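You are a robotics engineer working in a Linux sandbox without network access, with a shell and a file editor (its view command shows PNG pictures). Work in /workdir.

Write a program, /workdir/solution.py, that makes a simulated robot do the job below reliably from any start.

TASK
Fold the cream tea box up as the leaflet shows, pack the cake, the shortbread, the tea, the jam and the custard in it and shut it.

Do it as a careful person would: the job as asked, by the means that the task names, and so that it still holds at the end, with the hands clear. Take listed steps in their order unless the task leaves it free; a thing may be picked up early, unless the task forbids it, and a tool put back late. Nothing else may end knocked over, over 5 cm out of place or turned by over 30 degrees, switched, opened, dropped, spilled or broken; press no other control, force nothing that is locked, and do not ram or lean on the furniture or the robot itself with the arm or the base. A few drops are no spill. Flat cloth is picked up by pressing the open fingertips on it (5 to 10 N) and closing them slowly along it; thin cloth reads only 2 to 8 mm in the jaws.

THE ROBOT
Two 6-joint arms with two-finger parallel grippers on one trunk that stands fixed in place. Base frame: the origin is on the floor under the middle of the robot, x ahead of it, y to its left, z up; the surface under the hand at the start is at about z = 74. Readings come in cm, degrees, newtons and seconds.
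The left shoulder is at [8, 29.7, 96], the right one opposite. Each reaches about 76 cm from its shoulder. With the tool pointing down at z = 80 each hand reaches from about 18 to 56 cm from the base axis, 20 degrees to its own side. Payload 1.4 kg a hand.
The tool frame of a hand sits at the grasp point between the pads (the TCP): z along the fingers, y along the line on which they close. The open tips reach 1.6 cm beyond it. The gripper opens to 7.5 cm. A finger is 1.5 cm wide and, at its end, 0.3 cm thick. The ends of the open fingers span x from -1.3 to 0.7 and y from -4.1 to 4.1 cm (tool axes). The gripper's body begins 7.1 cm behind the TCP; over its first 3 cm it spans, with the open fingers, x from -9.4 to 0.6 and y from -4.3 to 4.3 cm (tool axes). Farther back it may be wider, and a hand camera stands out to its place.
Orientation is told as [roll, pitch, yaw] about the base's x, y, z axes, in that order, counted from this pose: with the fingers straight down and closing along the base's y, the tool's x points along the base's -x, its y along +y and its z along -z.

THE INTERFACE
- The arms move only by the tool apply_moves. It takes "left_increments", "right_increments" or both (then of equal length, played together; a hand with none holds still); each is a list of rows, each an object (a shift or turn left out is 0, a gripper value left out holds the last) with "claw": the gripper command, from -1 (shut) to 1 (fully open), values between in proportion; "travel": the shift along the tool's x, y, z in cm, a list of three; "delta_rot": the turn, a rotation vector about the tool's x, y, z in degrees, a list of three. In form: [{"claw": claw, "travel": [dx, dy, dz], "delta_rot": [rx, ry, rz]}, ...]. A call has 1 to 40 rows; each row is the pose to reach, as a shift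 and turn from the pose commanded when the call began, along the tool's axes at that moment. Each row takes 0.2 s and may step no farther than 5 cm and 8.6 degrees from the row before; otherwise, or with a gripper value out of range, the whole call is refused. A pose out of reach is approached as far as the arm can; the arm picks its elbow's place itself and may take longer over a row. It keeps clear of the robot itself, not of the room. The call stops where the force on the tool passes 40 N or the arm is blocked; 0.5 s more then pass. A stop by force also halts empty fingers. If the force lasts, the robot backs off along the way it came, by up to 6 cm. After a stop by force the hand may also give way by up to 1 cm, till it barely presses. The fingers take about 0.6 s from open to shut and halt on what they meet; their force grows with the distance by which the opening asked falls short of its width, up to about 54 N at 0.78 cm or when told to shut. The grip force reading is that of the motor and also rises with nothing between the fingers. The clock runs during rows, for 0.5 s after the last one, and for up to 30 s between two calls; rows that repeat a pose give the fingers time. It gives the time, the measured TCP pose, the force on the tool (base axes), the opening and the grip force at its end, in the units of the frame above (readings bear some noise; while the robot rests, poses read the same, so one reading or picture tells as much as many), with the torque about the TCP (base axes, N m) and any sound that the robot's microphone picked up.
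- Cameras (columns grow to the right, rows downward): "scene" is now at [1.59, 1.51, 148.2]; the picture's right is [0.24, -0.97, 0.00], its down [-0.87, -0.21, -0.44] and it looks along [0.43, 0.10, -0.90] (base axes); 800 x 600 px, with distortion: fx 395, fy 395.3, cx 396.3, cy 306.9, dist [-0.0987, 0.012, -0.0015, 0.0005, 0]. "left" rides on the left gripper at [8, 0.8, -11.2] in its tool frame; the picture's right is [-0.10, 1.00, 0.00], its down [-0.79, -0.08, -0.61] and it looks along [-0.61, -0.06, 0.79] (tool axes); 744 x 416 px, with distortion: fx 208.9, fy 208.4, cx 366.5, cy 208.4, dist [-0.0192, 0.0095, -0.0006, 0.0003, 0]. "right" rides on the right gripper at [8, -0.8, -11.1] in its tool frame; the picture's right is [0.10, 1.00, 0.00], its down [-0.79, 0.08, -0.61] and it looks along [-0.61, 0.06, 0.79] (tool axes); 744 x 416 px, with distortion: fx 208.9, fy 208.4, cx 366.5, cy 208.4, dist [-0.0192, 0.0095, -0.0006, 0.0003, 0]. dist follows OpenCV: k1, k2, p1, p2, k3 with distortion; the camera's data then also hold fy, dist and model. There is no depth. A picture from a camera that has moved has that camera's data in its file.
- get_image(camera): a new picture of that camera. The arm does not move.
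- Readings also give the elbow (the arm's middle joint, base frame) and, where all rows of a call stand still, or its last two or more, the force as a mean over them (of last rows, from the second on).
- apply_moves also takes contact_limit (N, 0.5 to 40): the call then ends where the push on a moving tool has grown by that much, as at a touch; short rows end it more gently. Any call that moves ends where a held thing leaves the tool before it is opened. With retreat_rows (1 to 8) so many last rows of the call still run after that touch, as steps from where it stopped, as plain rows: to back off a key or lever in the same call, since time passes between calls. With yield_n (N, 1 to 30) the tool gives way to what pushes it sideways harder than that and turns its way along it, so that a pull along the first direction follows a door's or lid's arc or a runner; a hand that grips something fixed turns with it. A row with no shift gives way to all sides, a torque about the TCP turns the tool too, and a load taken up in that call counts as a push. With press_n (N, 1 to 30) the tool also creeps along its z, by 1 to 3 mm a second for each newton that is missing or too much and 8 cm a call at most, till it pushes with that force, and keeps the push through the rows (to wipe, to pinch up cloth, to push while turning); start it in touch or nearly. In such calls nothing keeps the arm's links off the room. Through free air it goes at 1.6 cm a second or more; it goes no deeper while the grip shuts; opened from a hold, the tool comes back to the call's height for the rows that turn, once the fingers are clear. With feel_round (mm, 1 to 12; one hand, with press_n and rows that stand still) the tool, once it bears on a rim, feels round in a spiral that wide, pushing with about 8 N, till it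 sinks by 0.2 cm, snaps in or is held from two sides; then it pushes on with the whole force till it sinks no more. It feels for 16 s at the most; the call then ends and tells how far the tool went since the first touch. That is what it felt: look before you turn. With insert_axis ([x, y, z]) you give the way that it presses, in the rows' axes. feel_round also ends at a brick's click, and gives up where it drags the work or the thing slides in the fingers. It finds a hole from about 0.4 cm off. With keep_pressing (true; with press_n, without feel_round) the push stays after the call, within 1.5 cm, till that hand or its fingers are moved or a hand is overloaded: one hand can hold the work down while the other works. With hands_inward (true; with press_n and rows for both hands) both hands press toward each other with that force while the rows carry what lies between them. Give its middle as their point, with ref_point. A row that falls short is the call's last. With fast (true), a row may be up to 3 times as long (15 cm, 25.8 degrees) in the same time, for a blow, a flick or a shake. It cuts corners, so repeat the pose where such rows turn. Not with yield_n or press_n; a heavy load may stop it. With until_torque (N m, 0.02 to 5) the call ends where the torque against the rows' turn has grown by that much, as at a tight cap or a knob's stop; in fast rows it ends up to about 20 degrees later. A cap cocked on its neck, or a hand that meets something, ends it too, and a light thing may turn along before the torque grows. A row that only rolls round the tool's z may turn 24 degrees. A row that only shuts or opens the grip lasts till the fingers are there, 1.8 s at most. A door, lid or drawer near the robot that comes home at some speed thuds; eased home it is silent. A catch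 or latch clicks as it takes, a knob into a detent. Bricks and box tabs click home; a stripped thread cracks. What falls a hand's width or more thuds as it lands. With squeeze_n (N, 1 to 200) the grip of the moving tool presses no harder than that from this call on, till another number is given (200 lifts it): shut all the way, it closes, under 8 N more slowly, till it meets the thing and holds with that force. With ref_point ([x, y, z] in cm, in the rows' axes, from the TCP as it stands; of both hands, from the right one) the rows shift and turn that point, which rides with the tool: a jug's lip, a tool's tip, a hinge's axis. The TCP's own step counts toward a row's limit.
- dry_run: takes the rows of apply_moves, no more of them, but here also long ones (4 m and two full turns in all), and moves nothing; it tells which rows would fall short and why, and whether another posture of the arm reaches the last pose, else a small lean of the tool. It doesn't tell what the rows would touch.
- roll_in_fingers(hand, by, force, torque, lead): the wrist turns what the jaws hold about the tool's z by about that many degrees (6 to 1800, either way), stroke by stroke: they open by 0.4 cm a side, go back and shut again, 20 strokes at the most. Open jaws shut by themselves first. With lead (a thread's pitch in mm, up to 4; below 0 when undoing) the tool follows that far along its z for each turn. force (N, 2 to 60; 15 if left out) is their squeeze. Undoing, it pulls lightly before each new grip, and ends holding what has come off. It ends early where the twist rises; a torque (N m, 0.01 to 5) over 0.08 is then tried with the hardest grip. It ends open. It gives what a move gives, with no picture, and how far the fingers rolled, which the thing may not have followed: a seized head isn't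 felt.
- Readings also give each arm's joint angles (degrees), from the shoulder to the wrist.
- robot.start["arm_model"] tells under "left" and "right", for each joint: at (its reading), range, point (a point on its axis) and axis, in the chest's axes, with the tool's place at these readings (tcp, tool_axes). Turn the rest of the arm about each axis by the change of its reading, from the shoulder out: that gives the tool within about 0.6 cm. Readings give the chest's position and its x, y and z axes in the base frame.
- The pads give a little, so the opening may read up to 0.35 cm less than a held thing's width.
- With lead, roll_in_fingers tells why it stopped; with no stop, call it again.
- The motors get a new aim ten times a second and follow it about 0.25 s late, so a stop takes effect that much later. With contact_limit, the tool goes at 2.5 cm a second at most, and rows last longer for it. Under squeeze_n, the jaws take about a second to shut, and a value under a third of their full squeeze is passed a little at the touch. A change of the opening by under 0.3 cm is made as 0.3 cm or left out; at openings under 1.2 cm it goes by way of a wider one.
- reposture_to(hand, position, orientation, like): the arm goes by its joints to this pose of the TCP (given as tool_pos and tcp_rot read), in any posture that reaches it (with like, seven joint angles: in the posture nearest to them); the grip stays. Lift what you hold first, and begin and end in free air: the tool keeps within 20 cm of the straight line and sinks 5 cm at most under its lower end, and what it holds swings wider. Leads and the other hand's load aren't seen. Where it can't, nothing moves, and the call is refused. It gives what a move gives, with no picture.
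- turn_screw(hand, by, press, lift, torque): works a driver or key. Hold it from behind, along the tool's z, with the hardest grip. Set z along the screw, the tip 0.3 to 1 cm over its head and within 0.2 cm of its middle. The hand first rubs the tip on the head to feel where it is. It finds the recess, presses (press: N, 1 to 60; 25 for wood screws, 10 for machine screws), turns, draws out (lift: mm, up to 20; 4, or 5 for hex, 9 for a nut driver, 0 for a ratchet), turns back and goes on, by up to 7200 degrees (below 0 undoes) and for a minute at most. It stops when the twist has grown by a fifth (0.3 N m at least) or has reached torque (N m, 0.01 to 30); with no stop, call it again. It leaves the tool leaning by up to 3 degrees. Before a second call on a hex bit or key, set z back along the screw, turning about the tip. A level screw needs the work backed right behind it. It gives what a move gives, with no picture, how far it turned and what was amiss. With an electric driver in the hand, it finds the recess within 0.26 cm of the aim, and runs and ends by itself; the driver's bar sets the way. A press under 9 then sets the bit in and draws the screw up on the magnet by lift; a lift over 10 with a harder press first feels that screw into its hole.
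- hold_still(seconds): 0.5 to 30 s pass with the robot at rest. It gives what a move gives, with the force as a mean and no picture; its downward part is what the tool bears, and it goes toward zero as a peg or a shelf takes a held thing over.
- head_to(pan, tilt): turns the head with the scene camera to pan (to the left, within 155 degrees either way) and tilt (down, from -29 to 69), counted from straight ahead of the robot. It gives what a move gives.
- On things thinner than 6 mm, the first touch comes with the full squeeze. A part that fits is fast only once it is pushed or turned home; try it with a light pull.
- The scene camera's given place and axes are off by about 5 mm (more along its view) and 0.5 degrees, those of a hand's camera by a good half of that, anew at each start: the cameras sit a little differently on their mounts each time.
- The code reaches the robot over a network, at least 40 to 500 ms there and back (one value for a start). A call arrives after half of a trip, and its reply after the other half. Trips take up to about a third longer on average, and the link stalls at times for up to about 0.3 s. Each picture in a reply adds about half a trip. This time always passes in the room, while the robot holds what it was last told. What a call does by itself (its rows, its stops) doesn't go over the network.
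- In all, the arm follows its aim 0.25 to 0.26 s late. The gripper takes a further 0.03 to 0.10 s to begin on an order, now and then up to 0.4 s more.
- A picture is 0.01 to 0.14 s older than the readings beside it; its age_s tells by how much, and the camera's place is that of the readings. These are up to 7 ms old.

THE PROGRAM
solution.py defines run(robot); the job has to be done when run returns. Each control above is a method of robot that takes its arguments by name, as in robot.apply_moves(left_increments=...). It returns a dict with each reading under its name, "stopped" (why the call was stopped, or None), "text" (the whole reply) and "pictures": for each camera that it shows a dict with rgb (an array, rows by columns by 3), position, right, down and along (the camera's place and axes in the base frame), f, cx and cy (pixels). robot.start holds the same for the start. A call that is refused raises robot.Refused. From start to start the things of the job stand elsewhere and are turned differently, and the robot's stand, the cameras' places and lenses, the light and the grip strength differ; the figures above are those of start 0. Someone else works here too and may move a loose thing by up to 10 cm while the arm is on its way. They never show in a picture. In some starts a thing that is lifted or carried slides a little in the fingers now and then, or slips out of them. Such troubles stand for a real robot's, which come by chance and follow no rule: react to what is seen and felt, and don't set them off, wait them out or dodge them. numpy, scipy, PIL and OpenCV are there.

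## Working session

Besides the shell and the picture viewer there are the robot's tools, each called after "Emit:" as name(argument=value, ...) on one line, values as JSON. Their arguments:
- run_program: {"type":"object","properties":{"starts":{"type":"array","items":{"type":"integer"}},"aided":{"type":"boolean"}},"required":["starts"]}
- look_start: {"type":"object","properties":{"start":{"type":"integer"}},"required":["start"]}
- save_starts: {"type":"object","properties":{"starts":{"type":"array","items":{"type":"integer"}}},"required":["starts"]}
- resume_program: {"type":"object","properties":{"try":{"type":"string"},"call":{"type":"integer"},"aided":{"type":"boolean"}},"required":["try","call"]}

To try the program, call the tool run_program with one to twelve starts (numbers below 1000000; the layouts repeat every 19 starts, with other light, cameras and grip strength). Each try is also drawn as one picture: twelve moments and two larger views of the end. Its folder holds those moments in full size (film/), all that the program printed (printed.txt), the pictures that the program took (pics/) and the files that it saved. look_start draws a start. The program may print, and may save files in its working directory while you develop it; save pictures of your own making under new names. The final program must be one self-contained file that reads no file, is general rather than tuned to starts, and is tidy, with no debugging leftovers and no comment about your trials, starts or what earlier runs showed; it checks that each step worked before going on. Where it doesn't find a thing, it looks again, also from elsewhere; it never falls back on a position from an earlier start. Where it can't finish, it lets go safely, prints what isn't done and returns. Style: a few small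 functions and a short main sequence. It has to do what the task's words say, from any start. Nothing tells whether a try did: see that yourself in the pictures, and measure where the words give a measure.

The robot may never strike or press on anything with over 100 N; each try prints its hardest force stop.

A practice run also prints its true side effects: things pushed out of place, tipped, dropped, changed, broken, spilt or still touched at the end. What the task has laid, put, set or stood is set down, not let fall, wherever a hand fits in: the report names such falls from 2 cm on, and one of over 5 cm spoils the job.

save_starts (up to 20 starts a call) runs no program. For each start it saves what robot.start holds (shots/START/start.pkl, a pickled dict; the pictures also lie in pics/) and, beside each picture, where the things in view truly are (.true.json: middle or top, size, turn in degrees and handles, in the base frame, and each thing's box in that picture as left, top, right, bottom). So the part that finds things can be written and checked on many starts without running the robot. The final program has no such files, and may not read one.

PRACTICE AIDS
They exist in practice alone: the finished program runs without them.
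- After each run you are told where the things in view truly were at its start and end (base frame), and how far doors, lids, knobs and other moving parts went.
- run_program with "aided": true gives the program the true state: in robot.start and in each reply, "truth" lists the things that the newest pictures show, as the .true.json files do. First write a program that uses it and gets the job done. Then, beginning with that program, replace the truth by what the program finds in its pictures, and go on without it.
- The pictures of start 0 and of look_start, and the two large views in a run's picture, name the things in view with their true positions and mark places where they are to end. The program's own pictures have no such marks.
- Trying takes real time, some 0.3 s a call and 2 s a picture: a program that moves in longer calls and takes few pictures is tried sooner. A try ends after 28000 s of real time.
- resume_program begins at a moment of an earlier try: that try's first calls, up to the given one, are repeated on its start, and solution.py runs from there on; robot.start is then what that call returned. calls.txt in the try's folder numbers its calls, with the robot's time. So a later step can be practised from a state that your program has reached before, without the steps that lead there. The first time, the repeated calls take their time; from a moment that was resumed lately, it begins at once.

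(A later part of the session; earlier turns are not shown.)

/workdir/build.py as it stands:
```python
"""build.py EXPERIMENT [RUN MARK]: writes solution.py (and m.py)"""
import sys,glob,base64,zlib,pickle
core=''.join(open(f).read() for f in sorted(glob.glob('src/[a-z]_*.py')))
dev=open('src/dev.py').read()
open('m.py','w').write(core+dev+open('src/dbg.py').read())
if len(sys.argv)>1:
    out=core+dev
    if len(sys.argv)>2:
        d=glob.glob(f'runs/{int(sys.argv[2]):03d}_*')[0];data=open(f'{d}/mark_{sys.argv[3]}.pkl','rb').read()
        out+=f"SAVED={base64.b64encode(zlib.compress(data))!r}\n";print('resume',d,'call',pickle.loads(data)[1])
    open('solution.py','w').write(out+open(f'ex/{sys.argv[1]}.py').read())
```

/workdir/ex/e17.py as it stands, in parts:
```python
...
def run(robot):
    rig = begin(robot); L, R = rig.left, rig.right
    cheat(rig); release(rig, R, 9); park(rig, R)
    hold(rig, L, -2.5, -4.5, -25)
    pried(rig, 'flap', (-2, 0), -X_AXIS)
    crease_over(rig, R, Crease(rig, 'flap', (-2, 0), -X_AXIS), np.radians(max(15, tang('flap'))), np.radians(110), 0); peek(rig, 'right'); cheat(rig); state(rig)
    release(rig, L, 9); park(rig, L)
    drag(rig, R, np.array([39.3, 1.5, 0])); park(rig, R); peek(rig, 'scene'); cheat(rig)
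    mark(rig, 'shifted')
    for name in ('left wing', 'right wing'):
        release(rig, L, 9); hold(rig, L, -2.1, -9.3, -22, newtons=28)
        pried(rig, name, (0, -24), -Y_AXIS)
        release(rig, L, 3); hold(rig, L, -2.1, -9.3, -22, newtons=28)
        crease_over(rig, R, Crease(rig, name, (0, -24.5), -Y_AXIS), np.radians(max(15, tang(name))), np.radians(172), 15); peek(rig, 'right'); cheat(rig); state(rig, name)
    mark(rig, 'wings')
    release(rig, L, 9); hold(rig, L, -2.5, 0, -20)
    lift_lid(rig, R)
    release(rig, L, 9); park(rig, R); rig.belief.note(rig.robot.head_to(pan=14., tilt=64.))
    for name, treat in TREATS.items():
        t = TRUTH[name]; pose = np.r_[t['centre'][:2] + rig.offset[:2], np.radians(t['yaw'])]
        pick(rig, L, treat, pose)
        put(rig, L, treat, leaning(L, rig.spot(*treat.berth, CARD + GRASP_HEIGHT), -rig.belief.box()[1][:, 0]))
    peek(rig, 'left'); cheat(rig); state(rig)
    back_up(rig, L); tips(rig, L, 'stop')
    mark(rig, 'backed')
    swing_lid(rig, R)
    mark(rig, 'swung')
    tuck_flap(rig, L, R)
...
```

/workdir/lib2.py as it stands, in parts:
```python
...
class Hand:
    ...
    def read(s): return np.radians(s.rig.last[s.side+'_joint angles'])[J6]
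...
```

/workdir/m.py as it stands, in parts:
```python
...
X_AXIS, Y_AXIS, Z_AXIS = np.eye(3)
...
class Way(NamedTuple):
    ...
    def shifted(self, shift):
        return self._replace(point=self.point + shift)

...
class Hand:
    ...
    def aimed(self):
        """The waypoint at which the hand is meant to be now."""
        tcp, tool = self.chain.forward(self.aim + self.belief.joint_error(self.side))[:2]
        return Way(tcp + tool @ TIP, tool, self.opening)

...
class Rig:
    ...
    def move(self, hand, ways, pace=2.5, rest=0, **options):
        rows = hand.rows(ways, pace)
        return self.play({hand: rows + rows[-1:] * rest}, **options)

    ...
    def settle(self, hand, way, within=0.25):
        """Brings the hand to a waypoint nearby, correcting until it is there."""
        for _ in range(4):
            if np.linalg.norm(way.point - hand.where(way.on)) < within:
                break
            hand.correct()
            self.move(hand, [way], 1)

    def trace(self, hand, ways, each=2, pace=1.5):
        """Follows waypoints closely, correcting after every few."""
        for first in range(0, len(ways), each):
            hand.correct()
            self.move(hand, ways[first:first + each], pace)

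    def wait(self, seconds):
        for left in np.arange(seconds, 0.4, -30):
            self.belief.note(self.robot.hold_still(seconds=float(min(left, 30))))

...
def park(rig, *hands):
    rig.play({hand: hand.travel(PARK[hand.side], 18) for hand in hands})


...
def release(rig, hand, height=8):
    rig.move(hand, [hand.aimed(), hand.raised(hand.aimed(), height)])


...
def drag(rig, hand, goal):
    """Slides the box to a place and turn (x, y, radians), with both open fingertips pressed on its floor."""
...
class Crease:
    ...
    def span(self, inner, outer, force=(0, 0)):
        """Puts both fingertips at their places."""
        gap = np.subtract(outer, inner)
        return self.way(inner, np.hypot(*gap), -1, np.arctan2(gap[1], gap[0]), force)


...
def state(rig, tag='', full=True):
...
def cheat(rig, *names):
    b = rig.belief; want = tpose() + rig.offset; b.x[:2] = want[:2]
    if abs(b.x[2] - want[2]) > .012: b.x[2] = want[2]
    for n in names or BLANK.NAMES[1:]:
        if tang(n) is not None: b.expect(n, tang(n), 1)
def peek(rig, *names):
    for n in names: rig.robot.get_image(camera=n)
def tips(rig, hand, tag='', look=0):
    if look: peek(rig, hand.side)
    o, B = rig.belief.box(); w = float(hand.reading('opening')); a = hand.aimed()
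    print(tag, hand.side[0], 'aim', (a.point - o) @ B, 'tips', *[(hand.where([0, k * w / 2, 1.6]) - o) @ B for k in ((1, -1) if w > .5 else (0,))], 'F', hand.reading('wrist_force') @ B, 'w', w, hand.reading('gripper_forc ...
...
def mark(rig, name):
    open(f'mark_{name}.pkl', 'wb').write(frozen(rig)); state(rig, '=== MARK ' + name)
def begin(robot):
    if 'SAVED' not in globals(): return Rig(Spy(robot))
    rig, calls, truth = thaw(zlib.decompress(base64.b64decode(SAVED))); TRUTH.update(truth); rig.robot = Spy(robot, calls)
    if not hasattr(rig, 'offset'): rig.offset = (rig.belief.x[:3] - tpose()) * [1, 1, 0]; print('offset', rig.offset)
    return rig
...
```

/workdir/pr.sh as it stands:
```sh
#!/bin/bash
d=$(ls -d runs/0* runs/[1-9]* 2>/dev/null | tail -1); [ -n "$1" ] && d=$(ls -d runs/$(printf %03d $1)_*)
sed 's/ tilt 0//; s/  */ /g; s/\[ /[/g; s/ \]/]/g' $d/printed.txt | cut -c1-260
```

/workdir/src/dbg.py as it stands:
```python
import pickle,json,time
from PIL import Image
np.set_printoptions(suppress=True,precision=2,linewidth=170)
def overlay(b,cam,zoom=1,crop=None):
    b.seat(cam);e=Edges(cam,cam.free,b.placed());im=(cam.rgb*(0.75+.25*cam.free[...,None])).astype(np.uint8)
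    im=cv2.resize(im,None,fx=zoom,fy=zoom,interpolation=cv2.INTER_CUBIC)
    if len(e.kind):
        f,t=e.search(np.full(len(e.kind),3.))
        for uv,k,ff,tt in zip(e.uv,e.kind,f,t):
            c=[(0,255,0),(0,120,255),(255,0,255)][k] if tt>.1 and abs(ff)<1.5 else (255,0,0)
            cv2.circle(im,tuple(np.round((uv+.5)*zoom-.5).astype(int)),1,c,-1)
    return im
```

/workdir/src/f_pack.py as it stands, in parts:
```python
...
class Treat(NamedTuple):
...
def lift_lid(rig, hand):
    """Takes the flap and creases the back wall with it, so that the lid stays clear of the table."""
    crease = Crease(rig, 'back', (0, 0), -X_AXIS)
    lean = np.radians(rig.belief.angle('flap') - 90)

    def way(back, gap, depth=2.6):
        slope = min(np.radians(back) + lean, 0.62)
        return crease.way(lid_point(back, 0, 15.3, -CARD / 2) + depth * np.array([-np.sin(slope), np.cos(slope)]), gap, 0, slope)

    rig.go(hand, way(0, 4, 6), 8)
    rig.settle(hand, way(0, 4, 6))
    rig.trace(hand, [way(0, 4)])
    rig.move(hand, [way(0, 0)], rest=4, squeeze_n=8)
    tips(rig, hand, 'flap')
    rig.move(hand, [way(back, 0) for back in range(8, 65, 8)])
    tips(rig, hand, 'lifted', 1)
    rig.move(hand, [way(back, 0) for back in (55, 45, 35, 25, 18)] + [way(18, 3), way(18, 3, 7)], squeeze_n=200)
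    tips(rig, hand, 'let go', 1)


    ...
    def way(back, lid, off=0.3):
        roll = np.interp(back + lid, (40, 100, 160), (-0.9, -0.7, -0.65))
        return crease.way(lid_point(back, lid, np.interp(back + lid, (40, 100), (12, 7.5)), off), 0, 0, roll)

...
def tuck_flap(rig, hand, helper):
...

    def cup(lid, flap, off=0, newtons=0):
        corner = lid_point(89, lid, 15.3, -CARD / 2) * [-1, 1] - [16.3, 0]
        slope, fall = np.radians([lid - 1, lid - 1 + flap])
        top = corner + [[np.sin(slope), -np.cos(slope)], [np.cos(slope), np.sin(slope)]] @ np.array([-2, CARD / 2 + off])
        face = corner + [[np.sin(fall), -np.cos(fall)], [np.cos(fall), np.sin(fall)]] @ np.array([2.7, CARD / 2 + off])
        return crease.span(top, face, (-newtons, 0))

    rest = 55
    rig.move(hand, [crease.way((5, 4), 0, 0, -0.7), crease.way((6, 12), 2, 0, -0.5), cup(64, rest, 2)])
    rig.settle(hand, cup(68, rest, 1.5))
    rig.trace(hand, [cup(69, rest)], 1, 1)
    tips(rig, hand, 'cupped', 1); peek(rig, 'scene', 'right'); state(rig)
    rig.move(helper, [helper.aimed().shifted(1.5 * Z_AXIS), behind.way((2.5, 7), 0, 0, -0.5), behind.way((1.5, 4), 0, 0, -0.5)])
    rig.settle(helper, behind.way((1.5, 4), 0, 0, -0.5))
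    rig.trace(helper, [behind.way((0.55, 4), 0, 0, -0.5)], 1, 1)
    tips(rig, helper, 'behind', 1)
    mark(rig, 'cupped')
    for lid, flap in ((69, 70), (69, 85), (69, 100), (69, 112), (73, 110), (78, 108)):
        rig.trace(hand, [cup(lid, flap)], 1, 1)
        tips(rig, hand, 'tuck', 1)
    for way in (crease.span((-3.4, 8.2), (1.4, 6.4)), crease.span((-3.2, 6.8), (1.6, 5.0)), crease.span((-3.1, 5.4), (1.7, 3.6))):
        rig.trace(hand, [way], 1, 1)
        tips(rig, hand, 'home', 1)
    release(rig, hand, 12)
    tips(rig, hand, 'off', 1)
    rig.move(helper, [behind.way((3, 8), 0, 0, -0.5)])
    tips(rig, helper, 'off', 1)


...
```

Emit:
resume_program(try="046_start9", call=230, aided=true)

```text
start 9: the program crashed; ended at 596 s after 27 calls; force stops 1, the hardest at 40 N; side effects: none; picture: runs/058_start9/film.png
truly, at the start (base frame, cm): cream tea box middle [39.3, -10.7, 74.1], turned 177.0 degrees; cake middle [24.3, 31.7, 75.2], turned 40.0 degrees; cream tea box inside top [39.3, -10.8, 74.3], turned 177.0 degrees; shortbread middle [30.7, 14.3, 75.0], turned -126.0 degrees; tea middle [47.9, 35.7, 74.9], turned -82.0 degrees; jam middle [53.3, 17.2, 75.0], turned -121.0 degrees; custard middle [43.6, 19.3, 75.2], turned 138.0 degrees; cream tea box right front ear middle [27.6, 0.7, 74.1], turned to -0.0 degrees (shut 90.0, open 0.0); cream tea box right side middle [27.0, -10.0, 74.1], turned to 0.0 degrees (shut 90.0, open 0.0); cream tea box front wall middle [39.9, 0.1, 74.1], turned to -0.0 degrees (shut 90.0, open 0.0); cream tea box wall top middle [40.1, 3.1, 74.1], turned to -0.0 degrees (shut 90.0, open 0.0); cream tea box right back ear middle [26.4, -20.7, 74.1], turned to 0.0 degrees (shut 90.0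, open 0.0); cream tea box inner wall middle [40.2, 6.1, 74.1], turned to -0.0 degrees (shut 90.0, open 0.0); cream tea box back wall middle [38.7, -21.5, 74.1], turned to -0.0 degrees (shut 90.0, open 0.0); cream tea box left front ear middle [52.2, -0.6, 74.1], turned to -0.0 degrees (shut 90.0, open 0.0); cream tea box left side middle [51.6, -11.4, 74.1], turned to 0.0 degrees (shut 90.0, open 0.0)
truly, at the end (base frame, cm): cream tea box middle [37.8, -8.6, 74.2], turned 177.0 degrees; cake middle [24.3, 31.7, 75.2], turned 40.0 degrees; cream tea box inside top [37.8, -8.8, 74.3], turned 177.0 degrees; shortbread middle [30.7, 14.3, 75.0], turned -126.0 degrees; tea middle [47.9, 35.7, 74.9], turned -82.0 degrees; jam middle [53.3, 17.2, 75.0], turned -121.0 degrees; custard middle [43.6, 19.3, 75.2], turned 138.0 degrees; cream tea box right back ear middle [30.6, -15.8, 76.8], turned to 94.4 degrees (shut 90.0, open 0.0); cream tea box right side middle [28.1, -8.1, 76.8], turned to 89.3 degrees (shut 90.0, open 0.0); cream tea box wall top middle [38.2, -0.8, 79.5], turned to 90.2 degrees (shut 90.0, open 0.0); cream tea box left back ear middle [44.1, -16.6, 76.8], turned to 93.6 degrees (shut 90.0, open 0.0); cream tea box back wall middle [37.2, -19.4, 74.2], turned to 0.0 degrees (shut 90.0, open 0.0); cream tea box inner wall middle [38.2, -1.2, 76.8], turned to 89.0 degrees (shut 90.0, open 0.0); cream tea box front wall middle [38.3, -0.5, 76.8], turned to 89.5 degrees (shut 90.0, open 0.0); cream tea box right front ear middle [31.5, -0.4, 76.8], turned to 89.6 degrees (shut 90.0, open 0.0); cream tea box left side middle [47.5, -9.2, 76.8], turned to 89.3 degrees (shut 90.0, open 0.0)
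truly, parts that move: cream tea box right front ear turns from 90 (shut) to 0 (open) degrees: -0 at the start, -22.9 to 158.1 on the way, 89.6 at the end; cream tea box right side turns from 90 (shut) to 0 (open) degrees: 0 at the start, 0 to 145.9 on the way, 89.3 at the end; cream tea box front wall turns from 90 (shut) to 0 (open) degrees: -0 at the start, -0.1 to 91.5 on the way, 89.5 at the end; cream tea box wall top turns from 90 (shut) to 0 (open) degrees: -0 at the start, -0 to 91.6 on the way, 90.2 at the end; cream tea box right back ear turns from 90 (shut) to 0 (open) degrees: 0 at the start, -23.2 to 166.2 on the way, 94.4 at the end; cream tea box inner wall turns from 90 (shut) to 0 (open) degrees: -0 at the start, -1.3 to 109.8 on the way, 89 at the end; cream tea box back wall turns from 90 (shut) to 0 (open) degrees: -0 at the start, -1.8 to 4.8 on the way, 0 at the end; cream tea box left front ear turns from 90 (shut) to 0 (open) degrees: -0 at the start, -7 to 164.9 on the way, 89.6 at the end
shut r aim [ -2.  -30.    0.2] tips [ -2.3 -27.   -0.2] [ -2.3 -33.3  -0.4] F [ 1.5  0.2 17.4] w 6.28 9.9  | 242 [37.8 -8.6 -3. ] err [0.6 0.8 0. ] front:90 top:90? inner:89 LS:89? LFE:90? LBE:94 RS:89 RFE:90 RBE:94
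rolled r aim [ -2.  -29.1   2. ] tips [ -2.3 -28.8   0.1] [ -2.2 -31.9   2.6] F [-0.5 -5.9 10. ] w 4.0 9.4  | 244 flap:42
flap | 247 [37.8 -8.6 -3. ] err [0.6 0.8 0. ] front:90 top:90 inner:89 flap:18 LS:89? LFE:90? LBE:94 RS:89 RFE:90 RBE:94
ready r aim [ -2.  -30.5   0.3] tips [ -1.8 -26.8   0.2] [ -1.8 -34.3   0.3] F [-0.1 -1.9  1.5] w 7.5 0.1  | 249
edge r aim [ -2.  -27.8   3.2] tips [ -1.6 -26.1   3.6] [ -1.6 -31.1   3.8] F [-0.2 -6.2 -1.9] w 5.06 2.4  | 250 lid:4 flap:53
face r aim [ -2.  -26.4   3.1] tips [ -1.9 -24.9   3.1] [ -1.9 -28.    3.1] F [ 1.5 -4.1  5. ] w 3.06 1.8  | 253 lid:-0 flap:102
face r aim [ -2.  -26.4   3.1] tips [ -1.9 -24.9   3.1] [ -1.9 -28.    3.1] F [ 1.5 -4.1  5. ] w 3.06 1.8  | 253
off r aim [ -2.  -28.8   7.1] tips [ -1.7 -26.9   7. ] [ -1.7 -30.    6.9] F [-0.6  0.5 -2.5] w 3.04 0.0  | 254 flap:58
 | 255 [37.8 -8.6 -3. ] err [0.6 0.8 0. ] front:90 top:90? inner:89 flap:52 LS:89? LFE:90? LBE:94 RS:89 RFE:90 RBE:94
Traceback (most recent call last):
  File "solution.py", line 1212, in run
    drag(rig, L, np.array([39.3, 1.5, 0])); peek(rig, 'left', 'scene'); cheat(rig)
    ~~~~^^^^^^^^^^^^^^^^^^^^^^^^^^^^^^^^^^
  File "solution.py", line 783, in drag
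    grip = leaning(hand, rig.spot(0, -1, CARD), -belief.box()[1][:, 1], OPEN)
  File "solution.py", line 735, in leaning
    return hand.leaned(Way(point, frame(DOWN, -hand.outward(point) if camera is None else camera), opening))
           ~~~~~~~~~~~^^^^^^^^^^^^^^^^^^^^^^^^^^^^^^^^^^^^^^^^^^^^^^^^^^^^^^^^^^^^^^^^^^^^^^^^^^^^^^^^^^^^^^
  File "solution.py", line 592, in leaned
    raise GiveUp(f'the {self.side} hand cannot reach {way.point.round()}')
<run_path>.GiveUp: the left hand cannot reach [38. -9. 74.]
```

```bash
cd /workdir; python3 - <<'E'
s=open('ex/e17.py').read()
s=s.replace("""    release(rig, L, 9); park(rig, R)
    drag(rig, L, np.array([39.3, 1.5, 0])); peek(rig, 'left', 'scene'); cheat(rig)
""","""    release(rig, L, 9); park(rig, L)
    drag(rig, R, np.array([39.3, 1.5, 0])); park(rig, R); peek(rig, 'scene'); cheat(rig)
""")
open('ex/e17.py','w').write(s)
E
python3 build.py; sed -i "s/m.tang=lambda n:.*/m.tang=lambda n:15. if RIG[0].belief.angle(n)<1 else RIG[0].belief.angle(n);m.cheat=lambda *a:0/" t6.py; python3 t6.py e17 46 pressed 2>&1 | awk '{print $1,$2,$3,$4,$5,$6}' | tail -70 | paste - - ; python3 build.py e17 46 pressed
```

```text
ready clear (np.float64(8.2), 'L.r2-R.j5') margin 54	edge clear (np.float64(15.8), 'L.r2-R.r1') margin 49
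face clear (np.float64(16.0), 'L.body-R.r1') margin 49	face clear (99, '') margin 49
off clear (np.float64(16.6), 'L.body-R.r1') margin 41	shifted clear (np.float64(0.5), 'left-table') margin 0
ready clear (np.float64(-2.5), 'left-table') margin 34	edge clear (np.float64(4.8), 'L.r2-R.r1') margin 35
face clear (np.float64(5.1), 'L.body-R.r1') margin 35	face clear (np.float64(4.7), 'L.body-R.body') margin 35
off clear (np.float64(4.8), 'L.body-R.body') margin 33	ready clear (np.float64(-2.5), 'left-table') margin 25
edge clear (np.float64(1.4), 'right.r1-beam') margin 33	face clear (np.float64(3.6), 'right.r1-beam') margin 36
face clear (np.float64(4.4), 'L.body-R.body') margin 38	off clear (np.float64(2.7), 'right.r1-beam') margin 35
wings clear (99, '') margin 0	Traceback (most recent call last): 
File "/workdir/t6.py", line 20, in <module>	t=time.time();m.run(f);print('robot s',f.t,'cpu',time.time()-t)    
~~~~~^^^     	File "<string>", line 22, in run
File "/workdir/m.py", line 1024, in lift_lid	rig.go(hand, way(0, 4, 6), 8) 
~~~~~~^^^^^^^^^^^^^^^^^^^^^^^     	File "/workdir/m.py", line 685, in go
self.play({hand: hand.travel(way, height)})   	~~~~~~~~~~~^^^^^^^^^^^^^     
File "/workdir/m.py", line 637, in travel	self.trim, way = np.zeros(6), self.leaned(way) 
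~~~~~~~~~~~^^^^^     	File "/workdir/m.py", line 592, in leaned
raise GiveUp(f'the {self.side} hand cannot reach	m.GiveUp: the right hand cannot reach
resume runs/046_start9 call 230
```

```bash
cd /workdir; sed -i "s/lean = np.radians(rig.belief.angle('flap') - 90)/lean = np.radians(-36)/" src/f_pack.py; python3 build.py; python3 t6.py e17 46 pressed 2>&1 | awk '{print $1,$2,$3,$4,$5,$6}' | sed -n 17,24p; python3 build.py e17 46 pressed
```

```text
wings clear (99, '') margin 0
flap clear (np.float64(-2.4), 'left-table') margin 31
lifted clear (np.float64(8.7), 'L.j4-R.body') margin 2
let go clear (np.float64(11.1), 'L.j4-R.body') margin
gripped clear (np.float64(4.0), 'left.r1-beam') margin 30
down clear (np.float64(4.3), 'left.r1-beam') margin 28
gripped clear (np.float64(11.2), 'right.f1-beam') margin 38
down clear (np.float64(11.2), 'right.f1-beam') margin 28
resume runs/046_start9 call 230
```

Emit:
resume_program(try="046_start9", call=230, aided=true)

```text
start 9: the program ran to its end; ended at 989 s after 264 calls; force stops 0; side effects: none; picture: runs/059_start9/film.png
truly, at the start (base frame, cm): cream tea box middle [39.3, -10.7, 74.1], turned 177.0 degrees; cake middle [24.3, 31.7, 75.2], turned 40.0 degrees; cream tea box inside top [39.3, -10.8, 74.3], turned 177.0 degrees; shortbread middle [30.7, 14.3, 75.0], turned -126.0 degrees; tea middle [47.9, 35.7, 74.9], turned -82.0 degrees; jam middle [53.3, 17.2, 75.0], turned -121.0 degrees; custard middle [43.6, 19.3, 75.2], turned 138.0 degrees; cream tea box right front ear middle [27.6, 0.7, 74.1], turned to -0.0 degrees (shut 90.0, open 0.0); cream tea box right side middle [27.0, -10.0, 74.1], turned to 0.0 degrees (shut 90.0, open 0.0); cream tea box front wall middle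 [39.9, 0.1, 74.1], turned to -0.0 degrees (shut 90.0, open 0.0); cream tea box wall top middle [40.1, 3.1, 74.1], turned to -0.0 degrees (shut 90.0, open 0.0); cream tea box right back ear middle [26.4, -20.7, 74.1], turned to 0.0 degrees (shut 90.0, open 0.0); cream tea box inner wall middle [40.2, 6.1, 74.1], turned to -0.0 degrees (shut 90.0, open 0.0); cream tea box back wall middle [38.7, -21.5, 74.1], turned to -0.0 degrees (shut 90.0, open 0.0); cream tea box left front ear middle [52.2, -0.6, 74.1], turned to -0.0 degrees (shut 90.0, open 0.0); cream tea box left side middle [51.6, -11.4, 74.1], turned to 0.0 degrees (shut 90.0, open 0.0)
truly, at the end (base frame, cm): cream tea box middle [38.6, -2.5, 74.1], turned 179.0 degrees; cake middle [41.8, -5.5, 75.5], turned -2.0 degrees; cream tea box inside top [38.6, -2.7, 74.3], turned 179.0 degrees; shortbread middle [34.1, -5.3, 75.3], turned 178.0 degrees; tea middle [38.5, 37.9, 74.9], turned -81.0 degrees; jam middle [37.2, 0.5, 75.3], turned -107.0 degrees; custard middle [42.7, 0.5, 75.5], turned 153.0 degrees; cream tea box right lid wing middle [29.5, -10.8, 85.8], turned to 97.8 degrees (shut 90.0, open 0.0); cream tea box lid middle [38.4, -13.0, 85.8], turned to 48.0 degrees (shut 90.0, open 0.0); cream tea box lid flap middle [38.4, -10.3, 94.7], turned to 43.3 degrees (shut 90.0, open 0.0)
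truly, parts that move: cream tea box right front ear turns from 90 (shut) to 0 (open) degrees: -0 at the start, -0 to 89.6 on the way, 89.6 at the end; cream tea box right side turns from 90 (shut) to 0 (open) degrees: 0 at the start, 0 to 89.3 on the way, 89.2 at the end; cream tea box front wall turns from 90 (shut) to 0 (open) degrees: -0 at the start, -0 to 89.5 on the way, 89.5 at the end; cream tea box wall top turns from 90 (shut) to 0 (open) degrees: -0 at the start, -0 to 90.2 on the way, 90.1 at the end; cream tea box right back ear turns from 90 (shut) to 0 (open) degrees: 0 at the start, 0 to 94.4 on the way, 90 at the end; cream tea box inner wall turns from 90 (shut) to 0 (open) degrees: -0 at the start, -0 to 89.1 on the way, 89.1 at the end; cream tea box back wall turns from 90 (shut) to 0 (open) degrees: -0 at the start, -0 to 90.6 on the way, 83.9 at the end; cream tea box left front ear turns from 90 (shut) to 0 (open) degrees: -0 at the start, -0 to -0 on the way, -0 at the end
im [-0.  -1.4  8.6] tips [ 0.1 -1.3  8.8] F [ 0.5 -1.5  4. ] w 0.0 39.2  | 456 lid:61
=== MARK swung | 456 [38.5 -1.8  0. ] err [0.6 0.5 0. ] front:90 top:90 inner:89 back:91 lid:61 flap:51 LS:89? LFE:90? LBE:93 LW:101 RS:89? RFE:90? RBE:94? RW:98
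cupped l aim [-0.   6.2 10.2] tips [0.  8.7 9.9] [-0.   4.3 10.6] F [ 5.1 -2.9  0.7] w 4.44 0.3  | 461 lid:66 flap:58
 | 463 [38.5 -1.7  0. ] err [0.6 0.4 0. ] front:90 top:90 inner:89 back:90 lid:66 flap:58 LS:89? LFE:90? LBE:93? LW:101? RS:89 RFE:90? RBE:94 RW:98
behind r aim [-0.  -8.7  4.1] tips [-0.  -8.7  4.3] F [-4.9 -0.6  1.6] w 0.0 38.5  | 468
=== MARK cupped | 468 [38.5 -1.7  0. ] err [0.6 0.4 0. ] front:90 top:90 inner:89 back:90 lid:67 flap:58 LS:89? LFE:90? LBE:93? LW:101? RS:89 RFE:90? RBE:94 RW:98
tuck l aim [-0.   5.9  9.9] tips [-0.   8.5  9.2] [ 0.   4.6 10.5] F [ 6.1 -1.6 -0.2] w 4.14 0.2  | 470 back:87 lid:71
tuck l aim [-0.   5.7  9.7] tips [-0.1  7.6  8.8] [-0.1  4.3 10.6] F [ 4.3 -1.9 -0.2] w 3.75 0.5  | 472 [38.5 -2.2  0. ] err [0.6 0.9 0. ] lid:73 flap:63 RBE:91
tuck l aim [-0.   5.3  9.6] tips [-0.   7.1  8.5] [-0.   4.5 10.5] F [ 5.1  0.4 -0.8] w 3.36 0.1  | 474 back:86 flap:72 RBE:89
tuck l aim [-0.   5.1  9.5] tips [0.  6.4 8.7] [ 0.1  4.3 10.8] F [-0.3  1.8  2.5] w 2.97 1.0  | 476 [38.6 -2.5 -1. ] err [0.5 1.2 1. ] lid:71 flap:83
tuck l aim [-0.   5.4  8.6] tips [0.1 6.4 7.6] [0.1 4.4 9.8] F [1.1 2.  3.1] w 2.97 0.5  | 478 lid:75
tuck l aim [-0.   5.6  7.4] tips [0.2 6.5 6.8] [0.2 4.7 9.2] F [-0.6  3.6  4.8] w 2.99 0.8  | 480 lid:77
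home l aim [-0.   7.2  7.4] tips [0.3 8.2 6.6] [0.2 3.6 8.6] F [-4.9  2.   1.3] w 5.11 0.4  | 482 [38.6 -2.7 -1. ] err [0.5 1.4 1. ] back:88 flap:57
home l aim [-0.   7.4  6.1] tips [-0.3  9.7  5.2] [-0.3  4.9  6.9] F [-0.3 -0.5  3. ] w 5.11 0.3  | 484 back:90 lid:82 flap:52
home l aim [-0.   7.5  4.6] tips [-0.3  9.9  4.1] [-0.3  5.1  5.9] F [-0.7 -0.2  4.9] w 5.11 0.1  | 486 lid:86 flap:38
off l aim [-0.   7.5 12. ] tips [ 0.4  9.6 11.1] [ 0.4  4.8 12.9] F [ 0.3  0.  -2.1] w 5.11 0.2  | 488 [38.6 -2.5 -1. ] err [0.5 1.2 1. ] back:84 lid:65 flap:43
off r aim [ -0.  -11.2   8.1] tips [  0.9 -11.2   8.5] F [-0.5  0.9 -3.1] w 0.0 39.6  | 490
 | 492 [38.6 -2.5 -1. ] err [0.5 1.2 1. ] front:90? top:90? inner:89? back:84? lid:48 flap:43 LS:89? LFE:90? LBE:93? LW:101? RS:89? RFE:90? RBE:90? RW:98
=== MARK shut | 494 [38.6 -2.5 -1. ] err [0.5 1.2 1. ] front:90? top:90? inner:89? back:84? lid:48 flap:43 LS:89? LFE:90? LBE:93? LW:101? RS:89? RFE:90? RBE:90? RW:98
```

```bash
cd /workdir; ./pr.sh 59 | grep -v "^gripped\|^down\|^edge\|^ready" | head -50 | cut -c1-200
```

```text
shut r aim [-2. -30. 0.2] tips [-2.5 -27. -0.2] [-2.4 -33.3 -0.4] F [0.7 -1.2 17.5] w 6.3 9.6 | 241 [37.8 -8.6 -3.] err [0.6 0.8 0.] front:90 top:90 inner:89 LS:89? LFE:90? LBE:94 RS:89 RFE:90? RBE:94
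rolled r aim [-2. -29.1 2.] tips [-2.4 -28.1 0.] [-2.3 -31.8 2.9] F [-1.7 -2.7 13.5] w 4.6 4.2 | 243 flap:46
flap | 246 [37.8 -8.6 -3.] err [0.6 0.8 0.] front:90 top:90 inner:89 flap:18 LS:89 LFE:90? LBE:94 RS:89 RFE:90? RBE:94
face r aim [-2. -26.4 3.1] tips [-2. -25. 3.1] [-2. -28. 3.2] F [4.4 -4. 2.1] w 3.01 0.7 | 255 lid:-0 flap:103
face r aim [-2. -26.4 3.1] tips [-2. -25. 3.1] [-2. -28. 3.2] F [4.4 -4. 2.1] w 3.01 0.7 | 255
off r aim [-2. -28.8 7.1] tips [-1.5 -26.9 7.] [-1.5 -29.9 6.9] F [-0.3 0.5 -2.4] w 2.99 0.1 | 256 flap:53
 | 257 [37.8 -8.7 -3.] err [0.6 0.8 0.] front:90 top:90 inner:89 flap:51 LS:89? LFE:90? LBE:94 RS:89 RFE:90? RBE:94
=== MARK shifted | 269 [38.8 -1.4 -1.] err [0.6 0.8 0.1] front:90? top:90 inner:89? flap:51 LS:89? LFE:90? LBE:94? RS:89? RFE:90? RBE:94?
shut r aim [10.4 -24. 0.2] tips [7.4 -24.1 -0.2] [13.8 -24.1 -0.4] F [5.3 1.2 16.] w 6.37 10.6 | 279
rolled r aim [9.6 -24. 2.] tips [7.5 -24.2 -0.1] [10.7 -24.2 2.2] F [2.4 0.4 10.] w 3.93 0.0 | 281 LW:19
left wing | 284 [38.7 -1.4 -1.] err [0.6 0.8 0.1] front:90? top:90? inner:89 flap:51 LS:89 LFE:90? LBE:94 LW:19 RS:89 RFE:90? RBE:94
face r aim [6.8 -24.5 3.1] tips [5.5 -24.9 3.2] [8.6 -24.9 3.3] F [9.7 -2. 0.] w 3.06 1.8 | 298 lid:0 LW:95
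face r aim [4.7 -24.5 0.8] tips [2.7 -24.7 0.7] [5.8 -24.7 0.6] F [1.1 -1.5 4.2] w 3.06 0.5 | 301 LW:166
off r aim [9.2 -24.5 7.1] tips [7.2 -23.7 6.9] [10.2 -23.6 6.8] F [0.5 0.7 -2.8] w 3.04 0.1 | 303 LW:101
left wing | 304 [38.8 -1.6 -2.] err [0.6 0.8 0.] front:90? top:90? inner:89 flap:51 LS:89 LFE:90? LBE:94 LW:101 RS:89 RFE:90? RBE:94
shut r aim [-10.4 -24. 0.2] tips [-13.9 -24.2 -0.3] [-7.7 -24.1 -0.2] F [-3.9 1.4 18.9] w 6.16 0.1 | 313
rolled r aim [-9.6 -24. 2.] tips [-11.4 -24. 2.7] [-7.9 -24. 0.1] F [-1.5 -0.5 12.4] w 4.35 0.1 | 315 RW:14
right wing | 318 [38.8 -1.7 -2.] err [0.6 0.8 0.] front:90? top:90? inner:89 flap:51 LS:89 LFE:90? LBE:94 LW:101? RS:89 RFE:90? RBE:94 RW:14
face r aim [-6.8 -24.5 3.1] tips [-9.6 -25. 3.6] [-6.5 -25. 3.4] F [-11.3 -0.1 6.8] w 3.04 3.8 | 333 lid:0 RW:71
face r aim [-4.7 -24.5 0.8] tips [-5.3 -24.6 0.9] [-2.3 -24.6 1.] F [-3.3 -2.6 4.8] w 2.97 0.3 | 336 [38.6 -2. 1.] err [0.8 1.1 -3.] RW:161
off r aim [-9.2 -24.5 7.1] tips [-8.8 -23.9 7.4] [-5.8 -23.8 7.6] F [0.5 -0.5 -1.5] w 2.97 0.1 | 338 RW:98
right wing | 339 [38.6 -2. 1.] err [0.6 0.8 0.] front:90? top:90? inner:89 flap:51 LS:89 LFE:90? LBE:93 LW:101? RS:89 RFE:90? RBE:94 RW:98
=== MARK wings | 339 [38.6 -2. 1.] err [0.6 0.8 0.] front:90? top:90? inner:89 flap:51 LS:89 LFE:90? LBE:93 LW:101? RS:89 RFE:90? RBE:94 RW:98
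flap r aim [-0. -30.3 2.3] tips [-0. -30.1 2.1] F [-3.3 1.5 1.7] w 0.28 10.2 | 348 flap:54
lifted r aim [-0. -16. 21.] tips [0. -15.8 21.1] F [-1.5 -3.4 -2.4] w 0.32 11.5 | 350 [38.5 -2.1 0.] err [0.7 0.9 1.] back:57 lid:12 flap:44
let go r aim [-0. -29.9 13.2] tips [0.7 -28.4 13.8] [0.7 -31.3 12.9] F [-0.6 1. -1.5] w 3.01 0.0 | 352 back:20 flap:52
 | 439 [38.5 -2.1 0.] err [0.6 0.8 0.] front:90 top:90 inner:89 back:20 flap:52? LS:89 LFE:90? LBE:93 LW:101? RS:89 RFE:90 RBE:94 RW:98?
stop l aim [-0. 8.8 3.6] tips [0. 8.7 3.8] F [-2.6 1.2 1.7] w 0.0 2.6 | 441
=== MARK backed | 441 [38.5 -2.1 0.] err [0.6 0.8 0.] front:90 top:90 inner:89 back:20 flap:52? LS:89 LFE:90? LBE:93 LW:101? RS:89 RFE:90 RBE:94 RW:98?
under r aim [0. -26.6 1.4] tips [-0.2 -26.7 1.5] F [4.2 -2.6 -2.6] w 0.0 38.9 | 444
up r aim [-0. -20.2 11.7] tips [0.5 -20.4 11.6] F [5.4 -3.9 -1.4] w 0.0 39.7 | 446 [38.5 -2. 1.] err [0.6 0.7 -1.] lid:5
up r aim [-0. -7.1 12.9] tips [-0.1 -7.1 13.] F [-5.9 -2.2 0.2] w 0.0 39.3 | 448 [38.5 -1.8 0.] err [0.6 0.5 0.] back:88 lid:9
over r aim [-0. -3.4 11.2] tips [0.2 -3.8 11.3] F [-5.3 -3.7 1.6] w 0.0 39.5 | 450 back:91 lid:33
over r aim [-0. -2.4 10.1] tips [0.2 -2.3 10.2] F [-5.9 -2.9 1.1] w 0.0 39.5 | 452 lid:47
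over r aim [-0. -1.8 9.3] tips [0.1 -1.7 9.4] F [-2.6 -3.8 1.9] w 0.0 39.4 | 454 lid:55
over r aim [-0. -1.4 8.6] tips [0.1 -1.3 8.8] F [0.5 -1.5 4.] w 0.0 39.2 | 456 lid:61
=== MARK swung | 456 [38.5 -1.8 0.] err [0.6 0.5 0.] front:90 top:90 inner:89 back:91 lid:61 flap:51 LS:89? LFE:90? LBE:93 LW:101 RS:89? RFE:90? RBE:94? RW:98
cupped l aim [-0. 6.2 10.2] tips [0. 8.7 9.9] [-0. 4.3 10.6] F [5.1 -2.9 0.7] w 4.44 0.3 | 461 lid:66 flap:58
 | 463 [38.5 -1.7 0.] err [0.6 0.4 0.] front:90 top:90 inner:89 back:90 lid:66 flap:58 LS:89? LFE:90? LBE:93? LW:101? RS:89 RFE:90? RBE:94 RW:98
behind r aim [-0. -8.7 4.1] tips [-0. -8.7 4.3] F [-4.9 -0.6 1.6] w 0.0 38.5 | 468
=== MARK cupped | 468 [38.5 -1.7 0.] err [0.6 0.4 0.] front:90 top:90 inner:89 back:90 lid:67 flap:58 LS:89? LFE:90? LBE:93? LW:101? RS:89 RFE:90? RBE:94 RW:98
tuck l aim [-0. 5.9 9.9] tips [-0. 8.5 9.2] [0. 4.6 10.5] F [6.1 -1.6 -0.2] w 4.14 0.2 | 470 back:87 lid:71
tuck l aim [-0. 5.7 9.7] tips [-0.1 7.6 8.8] [-0.1 4.3 10.6] F [4.3 -1.9 -0.2] w 3.75 0.5 | 472 [38.5 -2.2 0.] err [0.6 0.9 0.] lid:73 flap:63 RBE:91
tuck l aim [-0. 5.3 9.6] tips [-0. 7.1 8.5] [-0. 4.5 10.5] F [5.1 0.4 -0.8] w 3.36 0.1 | 474 back:86 flap:72 RBE:89
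tuck l aim [-0. 5.1 9.5] tips [0. 6.4 8.7] [0.1 4.3 10.8] F [-0.3 1.8 2.5] w 2.97 1.0 | 476 [38.6 -2.5 -1.] err [0.5 1.2 1.] lid:71 flap:83
tuck l aim [-0. 5.4 8.6] tips [0.1 6.4 7.6] [0.1 4.4 9.8] F [1.1 2. 3.1] w 2.97 0.5 | 478 lid:75
tuck l aim [-0. 5.6 7.4] tips [0.2 6.5 6.8] [0.2 4.7 9.2] F [-0.6 3.6 4.8] w 2.99 0.8 | 480 lid:77
home l aim [-0. 7.2 7.4] tips [0.3 8.2 6.6] [0.2 3.6 8.6] F [-4.9 2. 1.3] w 5.11 0.4 | 482 [38.6 -2.7 -1.] err [0.5 1.4 1.] back:88 flap:57
home l aim [-0. 7.4 6.1] tips [-0.3 9.7 5.2] [-0.3 4.9 6.9] F [-0.3 -0.5 3.] w 5.11 0.3 | 484 back:90 lid:82 flap:52
home l aim [-0. 7.5 4.6] tips [-0.3 9.9 4.1] [-0.3 5.1 5.9] F [-0.7 -0.2 4.9] w 5.11 0.1 | 486 lid:86 flap:38
```

```bash
cd /workdir; python3 - <<'E'
s=open('src/f_pack.py').read()
a=s.index("    rest = 55");b=s.index("    for way in (crease.span((-3.4")
s=s[:a]+'''    if not SKIP:
        rig.move(hand, [crease.way((5, 4), 0, 0, -0.7), crease.way((6, 12), 2, 0, -0.5), cup(64, 55, 2)])
        rig.settle(hand, cup(68, 55, 1.5))
        rig.trace(hand, [cup(69, 55)], 1, 1)
        tips(rig, hand, 'cupped', 1); peek(rig, 'scene', 'right'); state(rig)
        rig.move(helper, [helper.aimed().shifted(1.5 * Z_AXIS), behind.way((2.5, 7), 0, 0, -0.5), behind.way((1.5, 4), 0, 0, -0.5)])
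        rig.settle(helper, behind.way((1.5, 4), 0, 0, -0.5))
    rig.trace(helper, [behind.way((-0.3, 4.2), 0, 0, -0.5, (-2, 0))], 1, 1)
    tips(rig, helper, 'behind', 1)
    for lid, flap in ((68, 75), (68, 95), (68, 110), (68, 122), (74, 120), (79, 118)):
        rig.trace(hand, [cup(lid, flap, newtons=2)], 1, 1)
        tips(rig, hand, 'tuck', 1)
'''+s[b:]
open('src/f_pack.py','w').write(s)
E
cat > ex/e19.py <<'E'
SKIP = 1
def run(robot):
    rig = begin(robot); L, R = rig.left, rig.right
    tuck_flap(rig, L, R)
    park(rig, R, L); peek(rig, 'scene'); state(rig); rig.wait(30); peek(rig, 'scene');state(rig); rig.wait(30); peek(rig, 'scene')
    mark(rig, 'shut')
E
python3 build.py e19 59 cupped
```

```text
resume runs/059_start9 call 468
```

Emit:
resume_program(try="059_start9", call=468, aided=true)

```text
start 9: the program ran to its end; ended at 1032 s after 30 calls; force stops 0; side effects: none; picture: runs/060_start9/film.png
truly, at the start (base frame, cm): cream tea box middle [39.3, -10.7, 74.1], turned 177.0 degrees; cake middle [24.3, 31.7, 75.2], turned 40.0 degrees; cream tea box inside top [39.3, -10.8, 74.3], turned 177.0 degrees; shortbread middle [30.7, 14.3, 75.0], turned -126.0 degrees; tea middle [47.9, 35.7, 74.9], turned -82.0 degrees; jam middle [53.3, 17.2, 75.0], turned -121.0 degrees; custard middle [43.6, 19.3, 75.2], turned 138.0 degrees; cream tea box right front ear middle [27.6, 0.7, 74.1], turned to -0.0 degrees (shut 90.0, open 0.0); cream tea box right side middle [27.0, -10.0, 74.1], turned to 0.0 degrees (shut 90.0, open 0.0); cream tea box front wall middle [39.9, 0.1, 74.1], turned to -0.0 degrees (shut 90.0, open 0.0); cream tea box wall top middle [40.1, 3.1, 74.1], turned to -0.0 degrees (shut 90.0, open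 0.0); cream tea box right back ear middle [26.4, -20.7, 74.1], turned to 0.0 degrees (shut 90.0, open 0.0); cream tea box inner wall middle [40.2, 6.1, 74.1], turned to -0.0 degrees (shut 90.0, open 0.0); cream tea box back wall middle [38.7, -21.5, 74.1], turned to -0.0 degrees (shut 90.0, open 0.0); cream tea box left front ear middle [52.2, -0.6, 74.1], turned to -0.0 degrees (shut 90.0, open 0.0); cream tea box left side middle [51.6, -11.4, 74.1], turned to 0.0 degrees (shut 90.0, open 0.0)
truly, at the end (base frame, cm): cream tea box middle [38.5, -1.4, 74.1], turned 180.0 degrees; cake middle [41.7, -4.5, 75.5], turned -1.0 degrees; cream tea box inside top [38.5, -1.6, 74.3], turned 180.0 degrees; shortbread middle [34.0, -4.3, 75.3], turned 179.0 degrees; tea middle [38.5, 37.9, 74.9], turned -81.0 degrees; jam middle [37.0, 1.4, 75.3], turned -106.0 degrees; custard middle [42.6, 1.5, 75.5], turned 154.0 degrees; cream tea box right lid wing middle [29.5, -10.5, 85.9], turned to 97.6 degrees (shut 90.0, open 0.0); cream tea box lid middle [38.4, -12.6, 85.7], turned to 45.6 degrees (shut 90.0, open 0.0); cream tea box lid flap middle [38.4, -10.2, 94.5], turned to 55.9 degrees (shut 90.0, open 0.0); cream tea box wall top middle [38.5, 6.5, 79.5], turned to 90.1 degrees (shut 90.0, open 0.0)
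truly, parts that move: cream tea box right front ear turns from 90 (shut) to 0 (open) degrees: -0 at the start, -0 to -0 on the way, -0 at the end; cream tea box right side turns from 90 (shut) to 0 (open) degrees: 0 at the start, 0 to 89.3 on the way, 89.3 at the end; cream tea box front wall turns from 90 (shut) to 0 (open) degrees: -0 at the start, -0 to 89.7 on the way, 89.5 at the end; cream tea box wall top turns from 90 (shut) to 0 (open) degrees: -0 at the start, -0 to 90.2 on the way, 90.1 at the end; cream tea box right back ear turns from 90 (shut) to 0 (open) degrees: 0 at the start, 0 to 94.4 on the way, 90 at the end; cream tea box inner wall turns from 90 (shut) to 0 (open) degrees: -0 at the start, -0 to 89.1 on the way, 89.1 at the end; cream tea box back wall turns from 90 (shut) to 0 (open) degrees: -0 at the start, -0 to 90.6 on the way, 87.4 at the end; cream tea box left front ear turns from 90 (shut) to 0 (open) degrees: -0 at the start, -0 to -0 on the way, -0 at the end
behind r aim [-0.  -7.9  4.3] tips [ 0.3 -7.7  4.6] F [-5.  -4.   1.4] w 0.0 39.3  | 470 [38.5 -1.6  0. ] err [0.6 0.3 0. ] front:90 top:90 inner:89? back:91 lid:66 flap:60 LS:89 LFE:90? LBE:93 LW:101? RS:89? RFE:90? RBE:94 RW:98
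tuck l aim [-0.   5.8 10.1] tips [-0.   7.8  9.6] [-0.   4.2 11. ] F [6.1 0.  0.7] w 3.86 0.6  | 472 flap:72
tuck l aim [-0.   5.4  9.9] tips [-0.   7.4  8.8] [ 0.   4.6 10.6] F [5.1 0.1 0.1] w 3.29 0.5  | 474 lid:67 flap:87
tuck l aim [-0.   5.   9.8] tips [0.1 6.3 9. ] [ 0.2  4.1 11.1] F [-0.2  3.9  4.1] w 3.01 1.1  | 476 back:86 flap:103
tuck l aim [-0.   4.8  9.8] tips [0.2 5.8 9. ] [ 0.2  4.1 11. ] F [-1.2  5.4  3.5] w 2.65 1.3  | 478 flap:112 RBE:92
tuck l aim [-0.   5.2  8.4] tips [0.1 5.9 7.5] [0.1 4.5 9.8] F [-0.7  3.   2.3] w 2.65 1.9  | 480 lid:74 flap:114 LBE:89 RBE:89
tuck l aim [-0.   5.4  7.2] tips [0.1 6.1 6.3] [0.1 4.8 8.6] F [0.5 2.8 4.1] w 2.67 2.6  | 482 lid:78
home l aim [-0.   7.2  7.4] tips [0.2 8.7 6.5] [0.1 3.9 8.4] F [-4.5  3.1  1.4] w 5.17 0.2  | 484 back:90 lid:75 flap:71
home l aim [-0.   7.4  6. ] tips [-0.   9.5  5.1] [-0.   4.6  7. ] F [-0.4 -1.1  1.7] w 5.17 0.2  | 486 lid:81 flap:64
home l aim [-0.   7.5  4.6] tips [-0.   9.6  4.4] [-0.   4.8  6.2] F [ 1.7 -0.9  6.9] w 5.17 0.0  | 488 lid:83 flap:55
off l aim [-0.   7.5 12. ] tips [ 0.4  9.9 10.7] [ 0.3  5.1 12.4] F [ 0.3 -0.2 -2. ] w 5.17 0.4  | 490 [38.5 -1.4  0. ] err [0.6 0.1 0. ] back:88 lid:63
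off r aim [ -0.  -11.2   8.1] tips [  0.5 -11.1   8.1] F [-0.8  0.4 -2.1] w 0.0 40.0  | 492
 | 494 [38.5 -1.4  0. ] err [0.6 0.1 0. ] front:90? top:90 inner:89? back:87? lid:46 flap:56 LS:89? LFE:90? LBE:90? LW:101? RS:89? RFE:90? RBE:90? RW:98
 | 496 [38.5 -1.4  0. ] err [0.6 0.1 0. ] front:90? top:90 inner:89? back:87? lid:46 flap:56 LS:89? LFE:90? LBE:90? LW:101? RS:89? RFE:90? RBE:90? RW:98
=== MARK shut | 498 [38.5 -1.4  0. ] err [0.6 0.1 0. ] front:90? top:90 inner:89? back:87? lid:46 flap:56 LS:89? LFE:90? LBE:90? LW:101? RS:89? RFE:90? RBE:90? RW:98
```

```bash
cd /workdir; python3 - <<'E'
s=open('src/f_pack.py').read()
a=s.index("    for lid, flap in ((68, 75)");b=s.index("    release(rig, hand, 12)\n    tips(rig, hand, 'off', 1)\n    rig.move(helper")
s=s[:a]+'''    for lid, flap in ((68, 75), (68, 95), (68, 108), (68, 118), (75, 116), (81, 112)):
        rig.trace(hand, [cup(lid, flap, newtons=2)], 1, 1)
        tips(rig, hand, 'tuck', 1)
    for top, face in (((-3.8, 7.0), (-1.4, 5.5)), ((-3.9, 6.2), (-0.7, 5.5)), ((-3.9, 5.7), (1.0, 5.5)), ((-3.5, 5.1), (1.4, 4.3))):
        rig.trace(hand, [crease.span(top, face, (0, -2))], 1, 1)
        tips(rig, hand, 'home', 1)
'''+s[b:]
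open('src/f_pack.py','w').write(s)
E
python3 build.py e19 59 cupped
```

```text
resume runs/059_start9 call 468
```

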